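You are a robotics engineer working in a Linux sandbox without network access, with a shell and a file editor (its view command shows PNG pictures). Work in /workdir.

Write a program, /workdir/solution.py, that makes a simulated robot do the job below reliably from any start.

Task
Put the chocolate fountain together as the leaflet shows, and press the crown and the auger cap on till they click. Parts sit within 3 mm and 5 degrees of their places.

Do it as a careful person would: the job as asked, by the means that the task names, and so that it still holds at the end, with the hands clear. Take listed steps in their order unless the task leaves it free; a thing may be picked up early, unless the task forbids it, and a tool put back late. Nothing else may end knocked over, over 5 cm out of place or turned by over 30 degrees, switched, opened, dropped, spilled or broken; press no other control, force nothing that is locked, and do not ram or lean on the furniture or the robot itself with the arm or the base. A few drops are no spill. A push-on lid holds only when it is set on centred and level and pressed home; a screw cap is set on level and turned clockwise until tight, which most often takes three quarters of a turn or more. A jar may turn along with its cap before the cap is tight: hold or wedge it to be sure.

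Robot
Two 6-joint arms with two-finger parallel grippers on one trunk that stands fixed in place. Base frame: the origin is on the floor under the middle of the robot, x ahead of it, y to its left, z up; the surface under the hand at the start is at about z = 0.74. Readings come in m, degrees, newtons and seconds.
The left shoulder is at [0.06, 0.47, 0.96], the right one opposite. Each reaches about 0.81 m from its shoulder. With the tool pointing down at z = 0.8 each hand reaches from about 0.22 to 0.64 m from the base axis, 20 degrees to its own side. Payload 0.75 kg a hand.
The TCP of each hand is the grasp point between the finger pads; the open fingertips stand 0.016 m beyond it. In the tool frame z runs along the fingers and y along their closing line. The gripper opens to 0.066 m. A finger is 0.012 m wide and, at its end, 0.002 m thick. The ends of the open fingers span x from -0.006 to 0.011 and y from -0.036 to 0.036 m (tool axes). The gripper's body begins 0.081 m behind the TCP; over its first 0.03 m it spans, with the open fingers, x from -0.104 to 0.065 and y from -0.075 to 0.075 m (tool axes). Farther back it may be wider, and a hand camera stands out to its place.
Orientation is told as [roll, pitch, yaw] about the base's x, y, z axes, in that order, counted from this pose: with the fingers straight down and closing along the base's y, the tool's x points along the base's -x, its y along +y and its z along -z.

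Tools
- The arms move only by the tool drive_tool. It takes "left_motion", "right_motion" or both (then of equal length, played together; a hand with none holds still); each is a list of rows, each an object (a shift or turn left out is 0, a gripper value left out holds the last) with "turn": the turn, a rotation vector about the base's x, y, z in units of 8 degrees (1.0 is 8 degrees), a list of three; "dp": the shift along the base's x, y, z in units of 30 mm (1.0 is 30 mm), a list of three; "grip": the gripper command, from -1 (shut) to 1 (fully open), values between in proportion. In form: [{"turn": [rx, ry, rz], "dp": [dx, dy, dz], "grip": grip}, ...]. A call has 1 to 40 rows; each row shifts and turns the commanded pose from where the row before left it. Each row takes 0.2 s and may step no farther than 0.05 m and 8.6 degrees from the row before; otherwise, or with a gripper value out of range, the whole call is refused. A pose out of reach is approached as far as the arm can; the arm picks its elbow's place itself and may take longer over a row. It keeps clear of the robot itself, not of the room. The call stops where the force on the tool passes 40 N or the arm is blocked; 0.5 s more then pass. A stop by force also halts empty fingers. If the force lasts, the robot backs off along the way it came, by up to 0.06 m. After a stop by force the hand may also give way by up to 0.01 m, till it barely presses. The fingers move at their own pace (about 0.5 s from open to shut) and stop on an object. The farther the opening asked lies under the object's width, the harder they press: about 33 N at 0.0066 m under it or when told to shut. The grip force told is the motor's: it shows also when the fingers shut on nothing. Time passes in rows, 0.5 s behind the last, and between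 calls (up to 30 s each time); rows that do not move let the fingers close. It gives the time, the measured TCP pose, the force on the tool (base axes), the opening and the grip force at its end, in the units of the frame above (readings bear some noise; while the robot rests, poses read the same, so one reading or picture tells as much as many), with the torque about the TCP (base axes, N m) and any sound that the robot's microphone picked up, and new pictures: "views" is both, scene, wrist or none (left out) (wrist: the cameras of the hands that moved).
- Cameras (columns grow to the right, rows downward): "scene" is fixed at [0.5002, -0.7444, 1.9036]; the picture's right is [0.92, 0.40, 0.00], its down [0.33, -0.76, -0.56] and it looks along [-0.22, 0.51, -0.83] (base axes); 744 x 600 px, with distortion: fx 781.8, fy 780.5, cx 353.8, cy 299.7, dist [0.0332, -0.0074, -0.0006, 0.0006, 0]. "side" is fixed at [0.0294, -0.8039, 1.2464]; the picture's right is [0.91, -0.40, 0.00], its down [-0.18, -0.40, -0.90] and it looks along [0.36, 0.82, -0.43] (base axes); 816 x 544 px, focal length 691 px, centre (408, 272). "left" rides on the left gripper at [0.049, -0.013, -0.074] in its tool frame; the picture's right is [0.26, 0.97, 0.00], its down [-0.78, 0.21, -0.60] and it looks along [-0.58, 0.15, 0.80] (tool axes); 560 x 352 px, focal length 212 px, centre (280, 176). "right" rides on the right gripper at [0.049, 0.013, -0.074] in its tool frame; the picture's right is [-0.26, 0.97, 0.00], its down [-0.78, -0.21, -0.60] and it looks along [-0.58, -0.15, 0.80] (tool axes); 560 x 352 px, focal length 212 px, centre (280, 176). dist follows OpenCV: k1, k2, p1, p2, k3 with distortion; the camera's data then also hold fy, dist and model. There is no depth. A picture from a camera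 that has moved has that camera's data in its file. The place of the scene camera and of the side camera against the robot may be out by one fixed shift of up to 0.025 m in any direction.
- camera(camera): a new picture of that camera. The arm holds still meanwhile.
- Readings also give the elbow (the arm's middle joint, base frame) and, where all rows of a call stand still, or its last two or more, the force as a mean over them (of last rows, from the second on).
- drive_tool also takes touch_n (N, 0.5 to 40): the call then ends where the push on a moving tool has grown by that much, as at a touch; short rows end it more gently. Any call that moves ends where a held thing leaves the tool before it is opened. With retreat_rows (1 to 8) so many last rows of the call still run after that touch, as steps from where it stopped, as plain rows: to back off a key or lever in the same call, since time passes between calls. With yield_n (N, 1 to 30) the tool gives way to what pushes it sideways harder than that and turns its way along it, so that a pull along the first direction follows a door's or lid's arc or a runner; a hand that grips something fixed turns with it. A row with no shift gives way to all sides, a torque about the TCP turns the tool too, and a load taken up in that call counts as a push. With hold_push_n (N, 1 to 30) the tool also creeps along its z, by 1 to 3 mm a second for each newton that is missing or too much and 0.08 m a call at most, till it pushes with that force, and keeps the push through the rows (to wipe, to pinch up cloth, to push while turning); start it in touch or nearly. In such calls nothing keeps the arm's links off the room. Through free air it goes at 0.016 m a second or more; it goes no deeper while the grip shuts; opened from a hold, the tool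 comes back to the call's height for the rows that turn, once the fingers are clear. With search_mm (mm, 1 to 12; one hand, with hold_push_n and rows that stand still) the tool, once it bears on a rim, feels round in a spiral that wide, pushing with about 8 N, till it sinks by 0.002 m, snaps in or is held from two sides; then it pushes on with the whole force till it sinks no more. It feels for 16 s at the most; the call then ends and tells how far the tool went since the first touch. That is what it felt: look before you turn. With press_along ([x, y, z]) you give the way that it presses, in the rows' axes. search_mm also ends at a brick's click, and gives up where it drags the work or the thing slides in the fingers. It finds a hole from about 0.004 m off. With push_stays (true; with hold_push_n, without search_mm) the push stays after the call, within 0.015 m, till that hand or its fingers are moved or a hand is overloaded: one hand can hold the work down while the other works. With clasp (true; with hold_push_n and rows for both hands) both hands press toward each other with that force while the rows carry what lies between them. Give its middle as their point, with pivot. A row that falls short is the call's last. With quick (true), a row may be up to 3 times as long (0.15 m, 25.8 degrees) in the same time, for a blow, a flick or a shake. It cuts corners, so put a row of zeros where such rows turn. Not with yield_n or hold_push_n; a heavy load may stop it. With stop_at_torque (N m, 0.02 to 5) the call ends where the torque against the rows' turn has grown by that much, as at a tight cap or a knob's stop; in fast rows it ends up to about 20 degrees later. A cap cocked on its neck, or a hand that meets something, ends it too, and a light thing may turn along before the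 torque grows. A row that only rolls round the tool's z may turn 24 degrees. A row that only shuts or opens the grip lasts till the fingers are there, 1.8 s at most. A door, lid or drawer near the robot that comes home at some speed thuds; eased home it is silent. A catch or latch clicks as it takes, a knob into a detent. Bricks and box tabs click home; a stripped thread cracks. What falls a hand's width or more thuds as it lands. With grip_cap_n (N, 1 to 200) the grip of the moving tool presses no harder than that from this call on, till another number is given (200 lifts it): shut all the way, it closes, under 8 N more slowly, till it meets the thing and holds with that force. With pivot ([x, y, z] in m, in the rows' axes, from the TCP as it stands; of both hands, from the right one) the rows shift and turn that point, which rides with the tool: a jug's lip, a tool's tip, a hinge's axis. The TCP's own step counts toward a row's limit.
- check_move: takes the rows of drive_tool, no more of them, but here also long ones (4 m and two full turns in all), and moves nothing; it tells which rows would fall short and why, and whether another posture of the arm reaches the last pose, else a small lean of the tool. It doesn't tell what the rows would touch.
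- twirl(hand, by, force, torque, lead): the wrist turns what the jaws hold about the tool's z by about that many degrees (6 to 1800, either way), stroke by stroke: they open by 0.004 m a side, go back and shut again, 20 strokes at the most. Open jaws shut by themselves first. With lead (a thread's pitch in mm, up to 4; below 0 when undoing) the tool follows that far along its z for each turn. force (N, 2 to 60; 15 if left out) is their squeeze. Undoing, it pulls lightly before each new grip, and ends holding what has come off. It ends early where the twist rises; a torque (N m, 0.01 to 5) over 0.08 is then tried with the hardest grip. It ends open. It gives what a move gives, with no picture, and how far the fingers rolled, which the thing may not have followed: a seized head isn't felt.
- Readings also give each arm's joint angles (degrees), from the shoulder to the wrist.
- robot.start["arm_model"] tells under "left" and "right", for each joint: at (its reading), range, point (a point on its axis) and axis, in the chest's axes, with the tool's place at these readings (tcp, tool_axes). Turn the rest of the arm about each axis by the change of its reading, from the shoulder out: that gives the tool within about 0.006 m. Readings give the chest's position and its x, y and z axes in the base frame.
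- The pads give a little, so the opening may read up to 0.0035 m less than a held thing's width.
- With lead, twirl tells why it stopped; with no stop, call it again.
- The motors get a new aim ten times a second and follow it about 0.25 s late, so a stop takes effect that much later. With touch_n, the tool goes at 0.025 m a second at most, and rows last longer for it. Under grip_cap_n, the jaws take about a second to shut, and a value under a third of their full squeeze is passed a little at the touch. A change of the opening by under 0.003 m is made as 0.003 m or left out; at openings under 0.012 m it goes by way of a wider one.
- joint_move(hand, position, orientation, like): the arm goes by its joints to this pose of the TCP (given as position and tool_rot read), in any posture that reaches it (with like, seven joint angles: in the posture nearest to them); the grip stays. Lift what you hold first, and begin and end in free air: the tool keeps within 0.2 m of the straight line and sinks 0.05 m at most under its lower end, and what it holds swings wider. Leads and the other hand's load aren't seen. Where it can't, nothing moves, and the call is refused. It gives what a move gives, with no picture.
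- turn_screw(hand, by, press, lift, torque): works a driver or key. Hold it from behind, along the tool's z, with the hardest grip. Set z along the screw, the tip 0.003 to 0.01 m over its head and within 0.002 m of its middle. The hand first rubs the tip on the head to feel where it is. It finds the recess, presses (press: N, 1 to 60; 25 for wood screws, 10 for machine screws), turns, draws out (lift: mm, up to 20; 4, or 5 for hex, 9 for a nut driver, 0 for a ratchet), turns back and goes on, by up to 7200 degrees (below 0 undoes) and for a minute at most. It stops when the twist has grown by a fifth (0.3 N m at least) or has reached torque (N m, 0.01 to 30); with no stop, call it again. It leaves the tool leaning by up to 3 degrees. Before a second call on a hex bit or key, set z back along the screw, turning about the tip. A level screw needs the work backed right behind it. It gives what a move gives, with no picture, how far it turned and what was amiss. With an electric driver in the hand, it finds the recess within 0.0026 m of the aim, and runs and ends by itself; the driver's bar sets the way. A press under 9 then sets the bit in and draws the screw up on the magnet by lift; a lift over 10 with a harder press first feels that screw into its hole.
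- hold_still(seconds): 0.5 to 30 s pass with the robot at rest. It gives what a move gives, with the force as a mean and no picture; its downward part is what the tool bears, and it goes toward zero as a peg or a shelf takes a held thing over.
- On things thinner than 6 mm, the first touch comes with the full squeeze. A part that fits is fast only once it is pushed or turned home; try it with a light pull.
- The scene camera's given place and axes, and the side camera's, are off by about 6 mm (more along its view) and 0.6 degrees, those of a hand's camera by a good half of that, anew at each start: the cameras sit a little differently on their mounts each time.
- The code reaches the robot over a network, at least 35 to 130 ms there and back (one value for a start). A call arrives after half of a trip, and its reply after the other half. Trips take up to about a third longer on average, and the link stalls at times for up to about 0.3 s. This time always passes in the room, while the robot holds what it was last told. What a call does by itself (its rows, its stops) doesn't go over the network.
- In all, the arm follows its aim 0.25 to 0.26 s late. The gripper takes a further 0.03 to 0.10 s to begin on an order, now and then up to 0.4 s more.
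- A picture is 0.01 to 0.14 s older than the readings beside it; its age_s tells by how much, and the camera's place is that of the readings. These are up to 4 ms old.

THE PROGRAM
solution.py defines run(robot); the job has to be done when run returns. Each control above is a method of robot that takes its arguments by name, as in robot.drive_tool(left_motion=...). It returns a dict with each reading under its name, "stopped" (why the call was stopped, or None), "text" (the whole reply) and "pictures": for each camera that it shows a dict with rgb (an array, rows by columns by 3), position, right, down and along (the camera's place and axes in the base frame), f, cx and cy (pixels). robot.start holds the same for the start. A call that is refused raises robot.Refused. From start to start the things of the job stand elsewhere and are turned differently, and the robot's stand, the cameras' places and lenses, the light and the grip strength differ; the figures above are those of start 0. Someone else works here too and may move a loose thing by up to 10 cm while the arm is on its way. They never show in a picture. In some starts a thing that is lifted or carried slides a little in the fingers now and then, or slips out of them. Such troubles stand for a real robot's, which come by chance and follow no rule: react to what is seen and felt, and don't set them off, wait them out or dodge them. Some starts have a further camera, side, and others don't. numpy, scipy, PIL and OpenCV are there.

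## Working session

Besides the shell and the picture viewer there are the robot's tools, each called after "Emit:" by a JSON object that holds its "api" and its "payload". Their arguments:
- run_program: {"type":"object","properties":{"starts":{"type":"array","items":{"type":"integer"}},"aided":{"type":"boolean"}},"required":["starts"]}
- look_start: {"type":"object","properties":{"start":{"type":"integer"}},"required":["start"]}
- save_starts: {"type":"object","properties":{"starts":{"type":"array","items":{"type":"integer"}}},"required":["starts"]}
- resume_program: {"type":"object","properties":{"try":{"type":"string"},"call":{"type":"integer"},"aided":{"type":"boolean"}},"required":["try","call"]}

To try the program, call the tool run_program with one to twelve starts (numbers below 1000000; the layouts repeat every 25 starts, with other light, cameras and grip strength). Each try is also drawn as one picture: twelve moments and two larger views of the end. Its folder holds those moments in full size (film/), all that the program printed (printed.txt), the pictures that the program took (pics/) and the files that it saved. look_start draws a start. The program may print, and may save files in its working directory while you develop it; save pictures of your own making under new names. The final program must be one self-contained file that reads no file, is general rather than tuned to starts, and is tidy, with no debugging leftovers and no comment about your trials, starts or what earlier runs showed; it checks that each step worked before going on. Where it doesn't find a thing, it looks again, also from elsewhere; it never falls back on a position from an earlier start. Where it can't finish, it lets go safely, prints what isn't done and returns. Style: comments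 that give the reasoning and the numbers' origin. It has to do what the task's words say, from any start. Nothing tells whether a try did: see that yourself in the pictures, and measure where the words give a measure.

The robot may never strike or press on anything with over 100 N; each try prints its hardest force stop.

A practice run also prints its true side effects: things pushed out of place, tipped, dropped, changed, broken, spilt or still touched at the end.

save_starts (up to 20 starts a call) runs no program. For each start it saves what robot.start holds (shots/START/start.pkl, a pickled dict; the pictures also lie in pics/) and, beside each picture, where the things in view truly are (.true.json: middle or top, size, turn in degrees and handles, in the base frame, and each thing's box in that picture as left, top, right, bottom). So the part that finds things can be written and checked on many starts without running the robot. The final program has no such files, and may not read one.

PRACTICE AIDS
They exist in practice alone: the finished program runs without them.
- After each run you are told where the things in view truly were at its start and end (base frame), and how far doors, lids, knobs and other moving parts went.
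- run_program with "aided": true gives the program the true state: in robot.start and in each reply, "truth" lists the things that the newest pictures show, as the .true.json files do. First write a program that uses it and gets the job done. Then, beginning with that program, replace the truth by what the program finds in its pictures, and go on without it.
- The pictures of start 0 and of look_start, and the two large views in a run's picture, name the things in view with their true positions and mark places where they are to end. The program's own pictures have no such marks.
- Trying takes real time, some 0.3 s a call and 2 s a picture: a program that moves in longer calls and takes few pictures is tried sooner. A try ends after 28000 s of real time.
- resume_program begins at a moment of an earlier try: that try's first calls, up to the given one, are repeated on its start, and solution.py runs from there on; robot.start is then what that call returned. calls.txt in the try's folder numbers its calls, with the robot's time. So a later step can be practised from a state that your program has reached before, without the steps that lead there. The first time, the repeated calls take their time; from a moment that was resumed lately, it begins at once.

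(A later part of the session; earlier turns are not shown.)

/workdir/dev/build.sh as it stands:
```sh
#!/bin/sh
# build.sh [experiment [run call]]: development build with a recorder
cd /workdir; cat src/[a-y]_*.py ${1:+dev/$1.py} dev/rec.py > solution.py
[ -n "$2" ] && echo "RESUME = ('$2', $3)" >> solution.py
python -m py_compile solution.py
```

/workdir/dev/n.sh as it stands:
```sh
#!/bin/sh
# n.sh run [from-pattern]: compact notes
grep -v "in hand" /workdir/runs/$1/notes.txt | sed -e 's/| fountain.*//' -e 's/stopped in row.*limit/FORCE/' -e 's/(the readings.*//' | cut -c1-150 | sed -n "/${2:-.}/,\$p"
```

```bash
cd /workdir && sh dev/build.sh && ls runs | tail -14 && cat runs/031_start204/printed.txt && cat runs/031_start224/printed.txt && cat runs/031_start203/printed.txt runs/031_start205/printed.txt; cat src/b_fit.py
```

```text
030_start122
030_start123
031_start200
031_start201
031_start202
031_start203
031_start204
031_start205
031_start206
031_start211
031_start217
031_start221
031_start223
031_start224
Step 3: the left arm was stopped (stopped in row 1 (left hand): the held thing left the tool; the commanded pose is now the measured one).
Step 3: the tower is not where it was.
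Step 3: the tower is not to be seen.
Step 3: the tower is not to be seen.
Step 3: the tower is not where it was.
Step 3: the tower is not to be seen.
Step 3: the tower is not where it was.
Step 3: the tower is not where it was.
Not done: tower, large tier, spacer, medium tier, spacer, small tier, crown, cap.
Step 3: the right arm was stopped (stopped in row 12 (right hand): the force on the tool passed its limit at 40 N (the readings are from after the stop); the commanded pose is now the measured one).
Step 3: the right arm was stopped (out of reach).
Step 1: the fingers didn't close well on the bearing.
Step 1: the fingers didn't close well on the bearing.
Step 4: the right arm was stopped (stopped in row 4 (right hand): the held thing left the tool; the commanded pose is now the measured one).
Step 8: the right arm was stopped (stopped in row 4 (right hand): the held thing left the tool; the commanded pose is now the measured one).
Step 8: the left arm was stopped (out of reach).
# ---------------------------------------------------------------------------
# Fitting shapes to pictures
# ---------------------------------------------------------------------------

class Frame:
    """A pose relative to a parent frame (or the world) that a fit may move.

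    `spread` says how far: six standard deviations (shift, then turn, in the
    parent's axes) or their covariance.  Without it the frame stays as it is.
    """

    def __init__(self, R=None, t=(0, 0, 0), parent=None, spread=None, shape=None):
        self.R = np.eye(3) if R is None else np.array(R, float)
        self.t = np.array(t, float)
        self.parent, self.shape = parent, shape
        self.expect(spread)

    def expect(self, spread):
        """Take the present pose as the expected one."""
        self.R0, self.t0, self.cov = self.R.copy(), self.t.copy(), None
        if spread is not None:
            spread = np.asarray(spread, float)
            self.cov = np.diag(spread ** 2) if spread.ndim == 1 else spread

    def offset(self):
        return np.r_[self.t - self.t0, rotvec(self.R @ self.R0.T)]

    def world(self):
        if self.parent is None:
            return self.R, self.t
        R, t = self.parent.world()
        return R @ self.R, R @ self.t + t

    def chain(self):
        return [self] + (self.parent.chain() if self.parent else [])


class Turned:
    """A solid of revolution about z.

    The profile lists (radius, height) in mm, up the outside and down the
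    inside.  A third entry of 0 marks a corner that shows no line of its own.
    """

    SPIN = 1e-4   # how far a fit may turn it about its axis, which doesn't show

    def __init__(self, profile):
        self.rz = np.array([p[:2] for p in profile], float) * MM
        self.sharp = np.array([len(p) < 3 for p in profile])
        self.side = np.diff(self.rz, axis=0)
        self.normal = unit(np.c_[self.side[:, 1], -self.side[:, 0]])
        self.radius, self.height = self.rz.max(axis=0)
        self.middle, self.bound = self.height / 2 * UP, np.hypot(self.radius, self.height / 2)

    def edges(self, eye, step):
        """Points, about a step apart, and tangents of the rims and outlines that face the eye."""
        rho, bearing = np.hypot(eye[0], eye[1]), np.arctan2(eye[1], eye[0])
        r, z = self.rz.T
        last = len(self.side) - 1
        count = np.where(r > 0, np.clip(2 * np.pi * r / step, 12, 140), 0).astype(int)
        corner = np.repeat(np.arange(len(r)), count)
        phi = np.concatenate([np.arange(n) * 2 * np.pi / max(n, 1) for n in count])
        to_eye = np.c_[rho * np.cos(phi) - r[corner], eye[2] - z[corner]]
        before = (self.normal[np.clip(corner - 1, 0, last)] * to_eye).sum(1) > 0
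        after = (self.normal[np.clip(corner, 0, last)] * to_eye).sum(1) > 0
        keep = (before != after) | (self.sharp[corner] & before)
        rims = keep.sum()
        where, phi = [corner[keep].astype(float)], [phi[keep]]   # each point's place along the profile, and round it
        for i, (n_r, n_z) in enumerate(self.normal):
            if n_r > 0.05:
                grazing = (r[i] - n_z / n_r * (eye[2] - z[i])) / max(rho, 1e-6)
                if abs(grazing) < 1:
                    n = int(np.clip(np.linalg.norm(self.side[i]) / step, 1, 40))
                    where.append(np.tile(i + (np.arange(n) + 0.5) / n, 2))
                    phi.append(np.repeat([np.arccos(grazing), -np.arccos(grazing)], n))
        where, phi = np.concatenate(where), np.concatenate(phi) + bearing
        index = np.arange(len(r))
        c, s, radius = np.cos(phi), np.sin(phi), np.interp(where, index, r)
        points = np.c_[radius * c, radius * s, np.interp(where, index, z)]
        side = self.side[np.minimum(where.astype(int), last)]
        tangents = unit(np.c_[side[:, 0] * c, side[:, 0] * s, side[:, 1]])
        tangents[:rims] = np.c_[-s, c, 0 * c][:rims]
        return points, tangents

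    def hides(self, eye, points, margin=1.5 * MM):
        """Whether the way from the eye to each point meets the surface: a quadratic for each cone of the profile."""
        ray = points - eye
        end = (1 - margin / np.linalg.norm(ray, axis=1))[:, None]
        n_r, n_z = self.normal.T
        k0 = (self.normal * self.rz[:-1]).sum(1) - n_z * eye[2]
        k1 = -n_z * ray[:, 2:]
        flat_a, flat_b = (ray[:, :2] ** 2).sum(1)[:, None], (ray[:, :2] @ eye[:2])[:, None]
        flat_c = eye[:2] @ eye[:2]
        a = n_r ** 2 * flat_a - k1 ** 2
        b = n_r ** 2 * flat_b - k0 * k1
        disc = b * b - a * (n_r ** 2 * flat_c - k0 ** 2)
        disc = np.where(abs(n_r) < 1e-9, 0, disc)
        root = np.sqrt(np.maximum(disc, 0))
        a = np.where(abs(a) < 1e-18, 1e-18, a)
        hit = np.zeros(len(points), bool)
        for s in ((-b - root) / a, (-b + root) / a):
            d_r = np.sqrt(np.maximum(flat_c + s * (2 * flat_b + s * flat_a), 0)) - self.rz[:-1, 0]
            d_z = eye[2] + s * ray[:, 2:] - self.rz[:-1, 1]
            along = (d_r * self.side[:, 0] + d_z * self.side[:, 1]) / (self.side ** 2).sum(1)
            on_cone = abs(d_r * n_r + d_z * n_z) < 1e-5
            hit |= ((disc >= 0) & (s > 0) & (s < end) & (along >= 0) & (along <= 1) & on_cone).any(1)
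        return hit


class Screw(Turned):
    """A turned core with a thin right-handed flight round it: its radius, first and last height, pitch (mm)."""

    SPIN, THICKNESS = 0.5, 1.6 * MM

    def __init__(self, profile, radius, low, high, pitch):
        super().__init__(profile)
        self.radius, self.low, self.high, self.pitch = np.multiply([radius, low, high, pitch], MM)

    def edges(self, eye, step):
        points, tangents = super().edges(eye, step)
        turns = (self.high - self.low) / self.pitch
        share = np.linspace(0, turns, int(turns * np.clip(2 * np.pi * self.radius / step, 10, 40)))
        c, s, z = np.cos(2 * np.pi * share), np.sin(2 * np.pi * share), self.low + self.pitch * share
        # Of the rim's two edges the one that stands out against what lies behind is taken.
        rim = np.c_[self.radius * c, self.radius * s, z]
        outward = np.sign(((eye - rim)[:, :2] * rim[:, :2]).sum(1))
        rim[:, 2] -= outward * np.sign(eye[2] - z) * self.THICKNESS / 2
        along = unit(np.c_[-s, c, 0 * z + self.pitch / (2 * np.pi * self.radius)])
        return np.vstack([points, rim]), np.vstack([tangents, along])

    def hides(self, eye, points, margin=1.5 * MM):
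        """The flight hides a point if the way there gets from one of its turns into the next."""
        ray = points - eye
        a, b = (ray[:, :2] ** 2).sum(1) + 1e-12, ray[:, :2] @ eye[:2]
        root = np.sqrt(np.maximum(b * b - a * (eye[:2] @ eye[:2] - self.radius ** 2), 0))
        end = 1 - 2 * margin / np.linalg.norm(ray, axis=1)
        enter, leave = np.clip((-b - root) / a, 0, end), np.clip((-b + root) / a, 0, end)
        way = eye + np.linspace(enter, leave, 5)[..., None] * ray
        turn = np.unwrap(np.arctan2(way[..., 1], way[..., 0]), axis=0) / (2 * np.pi)
        layer = np.floor((way[..., 2] - self.low) / self.pitch - turn)
        within = (way[1:, :, 2] + way[:-1, :, 2] > 2 * self.low) & (way[1:, :, 2] + way[:-1, :, 2] < 2 * self.high)
        return super().hides(eye, points, margin) | ((layer[1:] != layer[:-1]) & within).any(0)


class Block:
    """A convex solid that hides what lies behind it, with some straight edges to fit."""

    def __init__(self, corners, lines=()):
        self.corners = np.array(corners, float) * MM
        self.planes = ConvexHull(self.corners).equations
        self.middle = self.corners.mean(0)
        self.bound = np.linalg.norm(self.corners - self.middle, axis=1).max()
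        self.lines = np.array(lines, float).reshape(-1, 2, 3) * MM

    def edges(self, eye, step):
        points, tangents = [np.zeros((0, 3))], [np.zeros((0, 3))]
        for a, b in self.lines:
            share = np.linspace(0.12, 0.88, int(np.clip(np.linalg.norm(b - a) / step, 8, 30)))   # the corners are round
            points.append(a + share[:, None] * (b - a))
            tangents.append(np.tile(unit(b - a), (len(share), 1)))
        return np.vstack(points), np.vstack(tangents)

    def hides(self, eye, points, margin=0.5 * MM):
        """Whether the way from the eye to each point passes within the margin of the solid."""
        outside = self.planes[:, :3] @ eye + self.planes[:, 3] - margin
        rate = (points - eye) @ self.planes[:, :3].T
        cross = -outside / np.where(abs(rate) < 1e-12, 1e-12, rate)
        enter = np.where(rate < 0, cross, 0).max(1)
        leave = np.where(rate >= 0, cross, 1).min(1)
        return np.maximum(enter, 0) < np.minimum(leave, 1)


class View:
    """A picture and the frame of its camera (x right, y down, z along the view)."""

    def __init__(self, picture, frame=None):
        self.rgb = np.asarray(picture["rgb"], np.float32) / 255
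        self.focal = np.array([picture["f"], picture.get("fy", picture["f"])], float)
        self.centre = np.array([picture["cx"], picture["cy"]], float) - 0.5   # pixel centres are whole numbers
        self.dist = picture.get("dist")
        axes = np.array([picture[k] for k in ("right", "down", "along")], float).T
        self.frame = frame or Frame(Rotation.from_matrix(axes).as_matrix(), picture["position"])
        self.size = np.array(self.rgb.shape[1::-1])
        self.fingers, self.cache = [], {}

    def project(self, points):
        """Pixels of world points; what is behind the camera lands far outside."""
        R, t = self.frame.world()
        local = (points - t) @ R
        xy = local[..., :2] / np.maximum(local[..., 2:], 1e-3)
        if self.dist is not None:
            square = np.minimum((xy ** 2).sum(-1, keepdims=True), 1)
            xy = xy * (1 + square * (self.dist[0] + square * self.dist[1]))
        return np.where(local[..., 2:] > 0.01, xy * self.focal + self.centre, -1e4)

    def inside(self, pixels, border=2):
        return ((pixels >= border) & (pixels <= self.size - 1 - border)).all(-1)

    def sample(self, pixels, image=None):
        """Colours (or the values of another image of this size) at an array of pixels."""
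        image = self.rgb if image is None else image
        flat = np.asarray(pixels, np.float32).reshape(-1, 2)
        grid = np.resize(flat, (len(flat) // 1024 + 1, 1024, 2))
        values = cv2.remap(image, grid, None, cv2.INTER_LINEAR, borderMode=cv2.BORDER_REPLICATE)
        return values.reshape((-1,) + image.shape[2:])[:len(flat)].reshape(pixels.shape[:-1] + image.shape[2:])

    def gradients(self, blur):
        """Products of the colour gradients (xx, xy, yy), relative to the brightness."""
        if blur not in self.cache:
            smooth = cv2.GaussianBlur(self.rgb, (0, 0), blur)
            level = 0.25 + smooth.mean(2, keepdims=True)
            x, y = (cv2.Sobel(smooth, -1, i, 1 - i, scale=1 / 8) / level for i in (1, 0))
            self.cache[blur] = np.dstack([(x * x).mean(2), (x * y).mean(2), (y * y).mean(2)])
        return self.cache[blur]

    def clear(self, points, bodies=()):
        """Which of these points neither the bodies nor the camera's own fingers hide."""
        eye = self.frame.world()[1]
        rays, seen = unit(points - eye), np.ones(len(points), bool)
        for body in self.fingers + list(bodies):
            R, t = body.world()
            middle = t + R @ body.shape.middle - eye
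            near = seen & (middle @ middle - (rays @ middle) ** 2 < (body.shape.bound + MM) ** 2)
            if near.any():
                seen[near] = ~body.shape.hides(R.T @ (eye - t), (points[near] - t) @ R)
        return seen

    def outline(self, body, others, spacing=3.0):
        """The edge points of a body that this view shows, so many pixels apart, and their normals in the picture."""
        R, t = body.world()
        eye = self.frame.world()[1]
        step = spacing * np.linalg.norm(eye - t) / self.focal[0]
        points, tangents = body.shape.edges(R.T @ (eye - t), step)
        points, tangents = points @ R.T + t, tangents @ R.T
        keep = self.inside(self.project(points), 3)
        others = [other for other in others if other is not body or isinstance(body.shape, Turned)]
        keep[keep] = self.clear(points[keep], others)
        points, tangents = points[keep], tangents[keep]
        along = unit(self.project(points + 1e-5 * tangents) - self.project(points) + 1e-12)
        return points, np.c_[along[:, 1], -along[:, 0]]

    def contrast(self, pixels, normals, reach):
        """How fast the colour changes across each edge, every half pixel from -reach to reach."""
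        offsets = np.arange(-2 * reach - 5, 2 * reach + 6) / 2
        lines = pixels[:, None] + offsets[:, None] * normals[:, None]
        sideways = 1.2 * np.c_[-normals[:, 1], normals[:, 0]][:, None]
        colour = sum(self.sample(lines + k * sideways) for k in (-1, 0, 1)) / 3
        slope = (3 * (colour[:, 4:-2] - colour[:, 2:-4]) + 2.5 * (colour[:, 5:-1] - colour[:, 1:-5])
                 + (colour[:, 6:] - colour[:, :-6])) / 11
        # Relative to the brightness, so that edges in the shade count as much as those in the light.
        level = 0.25 + colour.mean(axis=(1, 2))[:, None]
        return offsets[3:-3], np.sqrt((slope ** 2).mean(2)) / level

    def nearest_edges(self, pixels, normals, reach):
        """For each point the offset of the likeliest picture edge, and how clear it is (0 to 1)."""
        offsets, contrast = self.contrast(pixels, normals, int(np.ceil(reach)))
        before, middle, after = contrast[:, :-2], contrast[:, 1:-1], contrast[:, 2:]
        peak = (middle >= before) & (middle > after)
        merit = peak * np.sqrt(middle) * np.exp(-(offsets[1:-1] / reach) ** 2)
        best = np.arange(len(pixels)), merit.argmax(1)
        a, b, c = before[best], middle[best], after[best]
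        offset = offsets[1:-1][best[1]] + 0.25 * (a - c) / np.minimum(a - 2 * b + c, -1e-9) * peak[best]
        # Grain and wood figure stay under 0.012; from 0.04 on an edge is beyond doubt.
        return offset, peak[best] * np.clip((b - 0.012) / 0.028, 0, 1)


def best_shift(views, body, others, shifts, blur=1.2):
    """The one of these world shifts that lays the body's edges best on the views' edges, and how well."""
    total, count = np.zeros(len(shifts)), 0
    for view in views:
        points, normals = view.outline(body, [body] + list(others), spacing=4.0)
        if len(points):
            pixels = view.project(points + shifts[:, None])
            xx, xy, yy = np.moveaxis(view.sample(pixels, view.gradients(blur)), -1, 0)
            n_x, n_y = normals.T
            crosswise = np.sqrt(np.maximum(xx * n_x ** 2 + 2 * xy * n_x * n_y + yy * n_y ** 2, 0))
            lengthwise = np.sqrt(np.maximum(xx + yy - crosswise ** 2, 0))
            clear = np.maximum(crosswise - 1.5 * lengthwise, 0)   # an edge that runs another way doesn't count
            total += (view.inside(pixels) * clear / (clear + 0.04 / blur)).sum(1)
            count += len(points)
    best = total.argmax()
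    return shifts[best], total[best] / max(count, 1)


def lattice(*axes):
    """All combinations of steps along some axes, each given as (direction, half width, step)."""
    shifts = np.zeros((1, 3))
    for direction, half, step in axes:
        n = int(round(half / step))
        shifts = (shifts[:, None] + np.outer(np.arange(-n, n + 1) * step, direction)).reshape(-1, 3)
    return shifts


def across(half, step):
    """Level shifts in a square."""
    return lattice(([1, 0, 0], half, step), ([0, 1, 0], half, step))


class Fit:
    """Moves the free frames until the bodies' edges lie on the edges in the views.

    `reaches` are the search widths in pixels, from coarse to fine; `blocks`
    are further bodies that only hide things.  `tied` names frames that err
    together, with their joint covariance.  A body may look larger or smaller
    than its distance makes it by about the share `size_doubt`.
    """

    PIXEL_NOISE = 1.0   # neighbouring points share their errors, so more than one point's own scatter

    def __init__(self, views, bodies, blocks=(), reaches=(6, 4, 3, 2, 1.5, 1.5), tied=((), np.eye(0)), size_doubt=0.03):
        self.views, self.bodies, self.blocks, self.size_doubt = views, list(bodies), list(blocks), size_doubt
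        self.free, spreads = list(tied[0]), [tied[1]]
        for frame in [f for end in self.bodies + [v.frame for v in views] for f in end.chain()]:
            if frame.cov is not None and frame not in self.free:
                self.free.append(frame)
                spreads.append(frame.cov)
        self.prior = np.linalg.inv(block_diag(*spreads))
        self.farther = {}   # by view and body: the share by which the body looks farther off than it is
        for reach in reaches:
            self.match(reach)
            self.solve(reach)

    def match(self, reach):
        self.matches = []
        for view in self.views:
            for body in self.bodies:
                points, normals = view.outline(body, self.bodies + self.blocks)
                if len(points):
                    R, t = body.world()
                    ray = t + R @ body.shape.middle - view.frame.world()[1]
                    pixels = view.project(points + self.farther.setdefault((view, body), 0.0) * ray)
                    offset, clear = view.nearest_edges(pixels, normals, reach)
                    self.matches.append(dict(view=view, body=body, points=points, normals=normals, ray=ray,
                                             offset=offset, clear=clear))

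    def jacobian(self, match):
        """Pixels that each edge point moves along its normal per unit of each free pose value, and of depth."""
        view, points = match["view"], match["points"]
        R, t = view.frame.world()
        local, n = (points - t) @ R, match["normals"] * view.focal
        slope = np.c_[n, -(n * local[:, :2]).sum(1) / local[:, 2]] / local[:, 2:] @ R.T
        J = np.zeros((len(points), 6 * len(self.free)))
        for i, frame in enumerate(self.free):
            sign = (frame in match["body"].chain()) - (frame in view.frame.chain())
            if sign:
                axes = frame.parent.world()[0] if frame.parent else np.eye(3)
                J[:, 6 * i:6 * i + 6] = sign * np.c_[slope @ axes, np.cross(points - frame.world()[1], slope) @ axes]
        return J, slope @ match["ray"]

    def solve(self, reach):
        """One Gauss-Newton step in which far-off points count for less and less."""
        n, pairs = 6 * len(self.free), [(m["view"], m["body"]) for m in self.matches]
        prior = block_diag(self.prior, np.eye(len(pairs)) / self.size_doubt ** 2)
        pull = -prior @ np.concatenate([f.offset() for f in self.free] + [[self.farther[p] for p in pairs]])
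        offset = np.concatenate([[]] + [m["offset"] for m in self.matches])
        clear = np.concatenate([[]] + [m["clear"] for m in self.matches])
        ends = np.cumsum([0] + [len(m["offset"]) for m in self.matches])
        J, step = np.zeros((len(offset), len(pull))), np.zeros(len(pull))
        for i, m in enumerate(self.matches):
            J[ends[i]:ends[i + 1], :n], J[ends[i]:ends[i + 1], n + i] = self.jacobian(m)
        for width in (0.7, 0.45, 0.3, 0.3):
            weight = clear / (1 + ((offset - J @ step) / (width * reach)) ** 2) ** 2 / self.PIXEL_NOISE ** 2
            normal = prior + J.T @ (weight[:, None] * J)
            step = np.linalg.solve(normal, pull + J.T @ (weight * offset))
        self.cov, rest = np.linalg.inv(normal)[:n, :n], offset - J @ step
        for i, m in enumerate(self.matches):
            m["rest"] = rest[ends[i]:ends[i + 1]]
            self.farther[pairs[i]] += step[n + i]
        for i, frame in enumerate(self.free):
            frame.t = frame.t + step[6 * i:6 * i + 3]
            frame.R = rot(step[6 * i + 3:6 * i + 6]) @ frame.R

    def support(self, bodies=None, view=None):
        """How many edge points found their edge, and their share of those in view."""
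        chosen = [m for m in self.matches if m["body"] in (bodies or self.bodies) and view in (None, m["view"])]
        found = sum((m["clear"] * np.exp(-(m["rest"] / 0.8) ** 2)).sum() for m in chosen)
        return found, found / max(1, sum(len(m["rest"]) for m in chosen))

    def merit(self):
        """For choosing among poses: edges in view that the pictures don't show count against one."""
        return self.support()[0] - 0.3 * sum(len(m["rest"]) for m in self.matches)

    def missed(self, bodies, view):
        """Whether a view that should show much of these bodies matches them no better than by chance."""
        found, share = self.support(bodies, view)
        return share < 0.25 and found > 150 * share
```

Emit:
{"api": "run_program", "payload": {"starts": [203,205,224,204], "aided": true}}

```text
start 203: the program ran to its end; ended at 776 s after 490 calls; force stops 0; side effects: none; picture: runs/032_start203/film.png
truly, at the start (base frame, m): fountain base middle [0.435, 0.0, 0.791], turned -90.0 degrees; auger bearing middle [0.478, 0.26, 0.744], turned -87.0 degrees; fountain auger middle [0.493, 0.135, 0.829], turned -78.0 degrees; fountain tower middle [0.305, 0.316, 0.824], turned 138.0 degrees; large tier middle [0.451, -0.173, 0.755], turned -82.0 degrees; tier spacer middle [0.456, 0.342, 0.746], turned 97.0 degrees; medium tier middle [0.313, -0.224, 0.755], turned -69.0 degrees; tier spacer middle [0.31, -0.122, 0.746], turned 108.0 degrees; small tier middle [0.372, 0.153, 0.755], turned -1.0 degrees; fountain crown middle [0.454, -0.346, 0.751], turned -66.0 degrees; auger cap middle [0.285, 0.055, 0.75], turned -86.0 degrees; leaflet middle [0.638, -0.238, 0.873], turned -89.0 degrees; carousel post middle [0.514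, -0.501, 0.819], turned -90.0 degrees; carousel candle middle [0.566, -0.501, 0.778], turned -90.0 degrees
truly, at the end (base frame, m): fountain base middle [0.435, 0.0, 0.791], turned -90.0 degrees; auger bearing middle [0.435, 0.0, 0.822], turned -159.0 degrees; fountain auger middle [0.435, -0.001, 0.915], turned -105.0 degrees; fountain tower middle [0.436, 0.0, 0.89], turned 74.0 degrees; large tier middle [0.436, 0.001, 0.861], turned -68.0 degrees; tier spacer middle [0.436, -0.001, 0.882], turned 62.0 degrees; medium tier middle [0.436, 0.0, 0.903], turned -62.0 degrees; tier spacer middle [0.435, 0.0, 0.924], turned 110.0 degrees; small tier middle [0.435, 0.0, 0.945], turned -14.0 degrees; fountain crown middle [0.436, 0.0, 0.975], turned -38.0 degrees; auger cap middle [0.435, -0.001, 1.002], turned -106.0 degrees; carousel post middle [0.514, -0.501, 0.819], turned -90.0 degrees; carousel spindle middle [0.514, -0.57, 0.832], turned -90.0 degrees; carousel post middle [0.514, -0.639, 0.819], turned -90.0 degrees; carousel candle middle [0.566, -0.501, 0.778], turned -90.0 degrees; carousel candle middle [0.566, -0.547, 0.778], turned -90.0 degrees

start 205: the program ran to its end; ended at 963 s after 612 calls; force stops 0; side effects: none; picture: runs/032_start205/film.png
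truly, at the start (base frame, m): fountain base middle [0.379, -0.145, 0.791], turned -91.0 degrees; auger bearing middle [0.413, 0.025, 0.744], turned -139.0 degrees; fountain auger middle [0.323, -0.026, 0.829], turned -96.0 degrees; fountain tower middle [0.425, 0.179, 0.824], turned -175.0 degrees; large tier middle [0.386, -0.339, 0.755], turned -96.0 degrees; tier spacer middle [0.312, 0.239, 0.746], turned -29.0 degrees; medium tier middle [0.28, -0.516, 0.755], turned -7.0 degrees; tier spacer middle [0.242, -0.406, 0.746], turned -168.0 degrees; small tier middle [0.307, 0.127, 0.755], turned 154.0 degrees; fountain crown middle [0.433, -0.497, 0.751], turned -8.0 degrees; auger cap middle [0.234, -0.018, 0.75], turned 173.0 degrees; leaflet middle [0.588, -0.376, 0.873], turned -89.0 degrees; leaflet middle [0.576, 0.065, 0.873], turned 90.0 degrees; carousel post middle [0.464, -0.651, 0.819], turned -90.0 degrees; carousel candle middle [0.516, -0.651, 0.778], turned -90.0 degrees; carousel spindle middle [0.464, -0.72, 0.832], turned -90.0 degrees
truly, at the end (base frame, m): fountain base middle [0.379, -0.145, 0.791], turned -91.0 degrees; fountain auger middle [0.379, -0.145, 0.915], turned -152.0 degrees; fountain tower middle [0.38, -0.145, 0.89], turned 159.0 degrees; large tier middle [0.38, -0.144, 0.861], turned -71.0 degrees; tier spacer middle [0.379, -0.145, 0.882], turned -100.0 degrees; medium tier middle [0.38, -0.145, 0.903], turned 142.0 degrees; tier spacer middle [0.379, -0.145, 0.924], turned 141.0 degrees; small tier middle [0.38, -0.145, 0.945], turned 131.0 degrees; fountain crown middle [0.38, -0.145, 0.975], turned 41.0 degrees; auger cap middle [0.379, -0.145, 1.002], turned 89.0 degrees; leaflet middle [0.588, -0.376, 0.873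], turned -89.0 degrees; carousel post middle [0.464, -0.651, 0.819], turned -90.0 degrees; carousel spindle middle [0.464, -0.72, 0.832], turned -90.0 degrees; carousel candle middle [0.516, -0.651, 0.778], turned -90.0 degrees
Step 5: the fingers didn't close well on the spacer.
Step 8: the right arm was stopped (stopped in row 4 (right hand): the held thing left the tool; the commanded pose is now the measured one).

start 224: the program ran to its end; ended at 573 s after 389 calls; force stops 4, the hardest at 40 N; side effects: none; picture: runs/032_start224/film.png
truly, at the start (base frame, m): fountain base middle [0.385, -0.05, 0.791], turned -90.0 degrees; auger bearing middle [0.315, 0.091, 0.744], turned 144.0 degrees; fountain auger middle [0.442, 0.097, 0.829], turned -74.0 degrees; fountain tower middle [0.244, 0.248, 0.824], turned 35.0 degrees; large tier middle [0.415, -0.241, 0.755], turned -94.0 degrees; tier spacer middle [0.362, 0.241, 0.746], turned -90.0 degrees; medium tier middle [0.278, -0.392, 0.755], turned 88.0 degrees; tier spacer middle [0.308, -0.231, 0.746], turned 106.0 degrees; small tier middle [0.348, 0.328, 0.755], turned 34.0 degrees; fountain crown middle [0.404, -0.437, 0.751], turned -90.0 degrees; auger cap middle [0.277, 0.038, 0.75], turned -145.0 degrees; leaflet middle [0.591, -0.266, 0.873], turned -89.0 degrees; leaflet middle [0.576, 0.165, 0.873], turned 90.0 degrees; carousel post middle [0.464, -0.551, 0.819], turned -90.0 degrees; carousel candle middle [0.516, -0.551, 0.778], turned -90.0 degrees
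truly, at the end (base frame, m): fountain base middle [0.385, -0.05, 0.791], turned -90.0 degrees; auger bearing middle [0.385, -0.051, 0.822], turned 104.0 degrees; fountain auger middle [0.385, -0.051, 0.915], turned -117.0 degrees; fountain tower middle [0.24, 0.255, 0.824], turned 35.0 degrees; large tier middle [0.415, -0.241, 0.755], turned -94.0 degrees; tier spacer middle [0.362, 0.241, 0.746], turned -90.0 degrees; medium tier middle [0.278, -0.392, 0.755], turned 88.0 degrees; tier spacer middle [0.308, -0.231, 0.746], turned 106.0 degrees; small tier middle [0.348, 0.328, 0.755], turned 34.0 degrees; fountain crown middle [0.404, -0.437, 0.751], turned -90.0 degrees; auger cap middle [0.277, 0.038, 0.75], turned -145.0 degrees; carousel post middle [0.464, -0.551, 0.819], turned -90.0 degrees; carousel spindle middle [0.464, -0.62, 0.832], turned -90.0 degrees; carousel candle middle [0.516, -0.551, 0.778], turned -90.0 degrees; carousel post middle [0.464, -0.689, 0.819], turned -90.0 degrees; carousel candle middle [0.516, -0.597, 0.778], turned -90.0 degrees
Step 3: the right arm was stopped (stopped in row 11 (right hand): the force on the tool passed its limit at 40 N (the readings are from after the stop); the commanded pose is now the measured one).
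Step 3: the right arm was stopped (out of reach).
Step 3: the right arm was stopped (stopped in row 10 (right hand): the force on the tool passed its limit at 40 N (the readings are from after the stop); the commanded pose is now the measured one).
Step 3: the right arm was stopped (out of reach).
Step 3: the right arm was stopped (stopped in row 10 (right hand): the force on the tool passed its limit at 40 N (the readings are from after the stop); the commanded pose is now the measured one).
Step 3: the right arm was stopped (out of reach).
Step 3: the right arm was stopped (stopped in row 10 (right hand): the force on the tool passed its limit at 40 N (the readings are from after the stop); the commanded pose is now the measured one).
Step 3: the right arm was stopped (out of reach).
Not done: tower, large tier, spacer, medium tier, spacer, small tier, crown, cap.

start 204: the program ran to its end; ended at 1045 s after 729 calls; force stops 0; side effects: none; picture: runs/032_start204/film.png
truly, at the start (base frame, m): fountain base middle [0.444, 0.043, 0.791], turned -88.0 degrees; auger bearing middle [0.544, 0.274, 0.744], turned -146.0 degrees; fountain auger middle [0.47, 0.159, 0.829], turned -74.0 degrees; fountain tower middle [0.462, 0.356, 0.824], turned 4.0 degrees; large tier middle [0.453, -0.115, 0.755], turned -88.0 degrees; tier spacer middle [0.345, 0.222, 0.746], turned 69.0 degrees; medium tier middle [0.386, -0.254, 0.755], turned -56.0 degrees; tier spacer middle [0.543, -0.345, 0.746], turned -120.0 degrees; small tier middle [0.458, 0.266, 0.755], turned 105.0 degrees; fountain crown middle [0.515, -0.238, 0.751], turned 89.0 degrees; auger cap middle [0.319, -0.142, 0.75], turned -177.0 degrees; leaflet middle [0.676, 0.265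, 0.873], turned 90.0 degrees; leaflet middle [0.696, -0.171, 0.873], turned -87.0 degrees
truly, at the end (base frame, m): fountain base middle [0.444, 0.043, 0.791], turned -88.0 degrees; fountain auger middle [0.445, 0.043, 0.915], turned -66.0 degrees; fountain tower middle [0.445, 0.043, 0.89], turned -34.0 degrees; large tier middle [0.445, 0.043, 0.861], turned -78.0 degrees; tier spacer middle [0.446, 0.043, 0.882], turned 60.0 degrees; medium tier middle [0.445, 0.043, 0.903], turned -37.0 degrees; tier spacer middle [0.445, 0.043, 0.924], turned -52.0 degrees; small tier middle [0.445, 0.043, 0.945], turned 86.0 degrees; fountain crown middle [0.445, 0.043, 0.975], turned 125.0 degrees; auger cap middle [0.445, 0.043, 1.002], turned -178.0 degrees; carousel post middle [0.564, -0.451, 0.819], turned -90.0 degrees; carousel spindle middle [0.564, -0.52, 0.832], turned -90.0 degrees; carousel post middle [0.564, -0.589, 0.819], turned -90.0 degrees
Step 4: the right arm was stopped (stopped in row 4 (right hand): the held thing left the tool; the commanded pose is now the measured one).
Step 9: the crown sticks at the top.
```

```bash
cd /workdir && sh dev/n.sh 032_start224 "tower" | head -70; tail -30 runs/032_start224/calls.txt | cut -c1-200
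```

```text
== [call 90] t=142 tower
  pick tower right 110.0 [60.0, 0.0, 0.0] room 19.7 at [245.8, 248.5, 740.0]
  hover moved [-1.6, -0.3, 0.5] 0.43/125
    settle z 114 x32 [2.3, -0.8, -0.3]
    down z 110 [2.4, -0.7, 0.4] F [-3.2, -12.6, 1.7]
    lowering gap 13.0 [60.0, -1.0, 0.0]
  !! drive_tool FORCE at 40 N 
  TROUBLE the right arm was stopped (FORCE at 40 N 
-- recover [call 134]
  TROUBLE the right arm was stopped (out of reach) 0.39/84
-- recover [call 137]
  set down at [244.3, 248.3, 740.0]
    settle z 5 x3 [-0.2, 0.7, 1.5]
    down z -1 [-0.3, -1.0, 2.8] F [-3.6, -9.4, 4.7]
  locate True 14 views 0.73/7232 base [387.7, -50.1, 739.9] [('sma', 0.81), ('cap', 0.79), ('lar', 0.78), ('tow', 0.76), ('spa', 0.72), ('cro', 0.72),
== [call 190] t=268 tower
  pick tower right 110.0 [60.0, 0.0, 0.0] room 19.7 at [245.7, 249.5, 740.0]
  hover moved [-1.5, -1.3, 0.7] 0.41/120
    settle z 114 x9 [0.0, -0.3, -0.6]
    down z 111 [0.1, -0.2, 0.3] F [-3.6, -12.6, 2.8]
    lowering gap 11.0 [60.0, -1.0, 0.0]
  !! drive_tool FORCE at 40 N 
  TROUBLE the right arm was stopped (FORCE at 40 N 
-- recover [call 209]
  TROUBLE the right arm was stopped (out of reach) 0.46/84
-- recover [call 212]
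  set down at [244.2, 248.3, 739.9]
    settle z 5 x3 [-1.6, 1.2, 0.8]
    down z -1 [-1.2, 1.1, 2.0] F [0.3, 0.2, 3.1]
  locate True 14 views 0.73/7236 base [387.6, -49.9, 739.9] [('sma', 0.8), ('cap', 0.79), ('lar', 0.78), ('tow', 0.76), ('cro', 0.74), ('spa', 0.72), 
== [call 265] t=379 tower
  pick tower right 110.0 [60.0, 0.0, 0.0] room 18.8 at [244.1, 251.1, 740.0]
  hover moved [-1.4, -2.1, 0.5] 0.39/136
    settle z 114 x9 [-0.3, 0.7, 1.2]
    down z 110 [-0.5, -0.3, 0.1] F [-3.4, -12.2, 2.8]
    lowering gap 11.0 [60.0, -0.0, 0.0]
  !! drive_tool FORCE at 40 N 
  TROUBLE the right arm was stopped (FORCE at 40 N 
-- recover [call 284]
  TROUBLE the right arm was stopped (out of reach) 0.46/85
-- recover [call 287]
  set down at [242.7, 249.1, 739.9]
    settle z 5 x1 [-0.7, 0.3, -0.9]
    down z -1 [-0.5, 1.2, 1.7] F [0.1, -0.3, 2.6]
  locate True 14 views 0.72/7201 base [387.5, -49.9, 739.9] [('sma', 0.8), ('cap', 0.79), ('lar', 0.78), ('tow', 0.75), ('cro', 0.73), ('spa', 0.71), 
== [call 338] t=486 tower
  pick tower right 110.0 [60.0, 0.0, 0.0] room 17.9 at [243.1, 251.6, 740.0]
  hover moved [-0.9, -1.6, 0.1] 0.39/139
    settle z 114 x15 [-0.7, -0.2, -0.3]
    down z 110 [-0.5, -0.0, -0.1] F [-4.0, -12.3, 2.3]
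    lowering gap 12.0 [61.0, 0.0, 0.0]
  !! drive_tool FORCE at 40 N 
  TROUBLE the right arm was stopped (FORCE at 40 N 
-- recover [call 363]
  TROUBLE the right arm was stopped (out of reach) 0.47/84
-- recover [call 366]
  set down at [242.1, 249.9, 739.9]
    settle z 5 x5 [-2.1, 6.4, 8.7]
    down z -1 [-2.5, 3.4, 3.6] F [-0.1, 0.8, 1.0]
360 523.4 s drive_tool
361 524.8 s drive_tool
362 524.9 s camera
363 527.7 s drive_tool
364 528.5 s drive_tool
365 529.3 s joint_move
366 532.0 s drive_tool
367 532.8 s drive_tool
368 533.6 s joint_move
369 534.8 s drive_tool
370 536.3 s joint_move
371 537.8 s joint_move
372 544.0 s drive_tool
373 544.1 s camera
374 546.4 s drive_tool
375 548.2 s drive_tool
376 550.0 s drive_tool
377 551.9 s drive_tool
378 553.7 s drive_tool
379 554.9 s drive_tool
380 556.1 s drive_tool
381 557.0 s joint_move
382 557.9 s joint_move
383 558.8 s joint_move
384 559.7 s joint_move
385 560.5 s drive_tool
386 561.4 s joint_move
387 562.2 s joint_move
388 570.9 s drive_tool
389 572.5 s drive_tool
```

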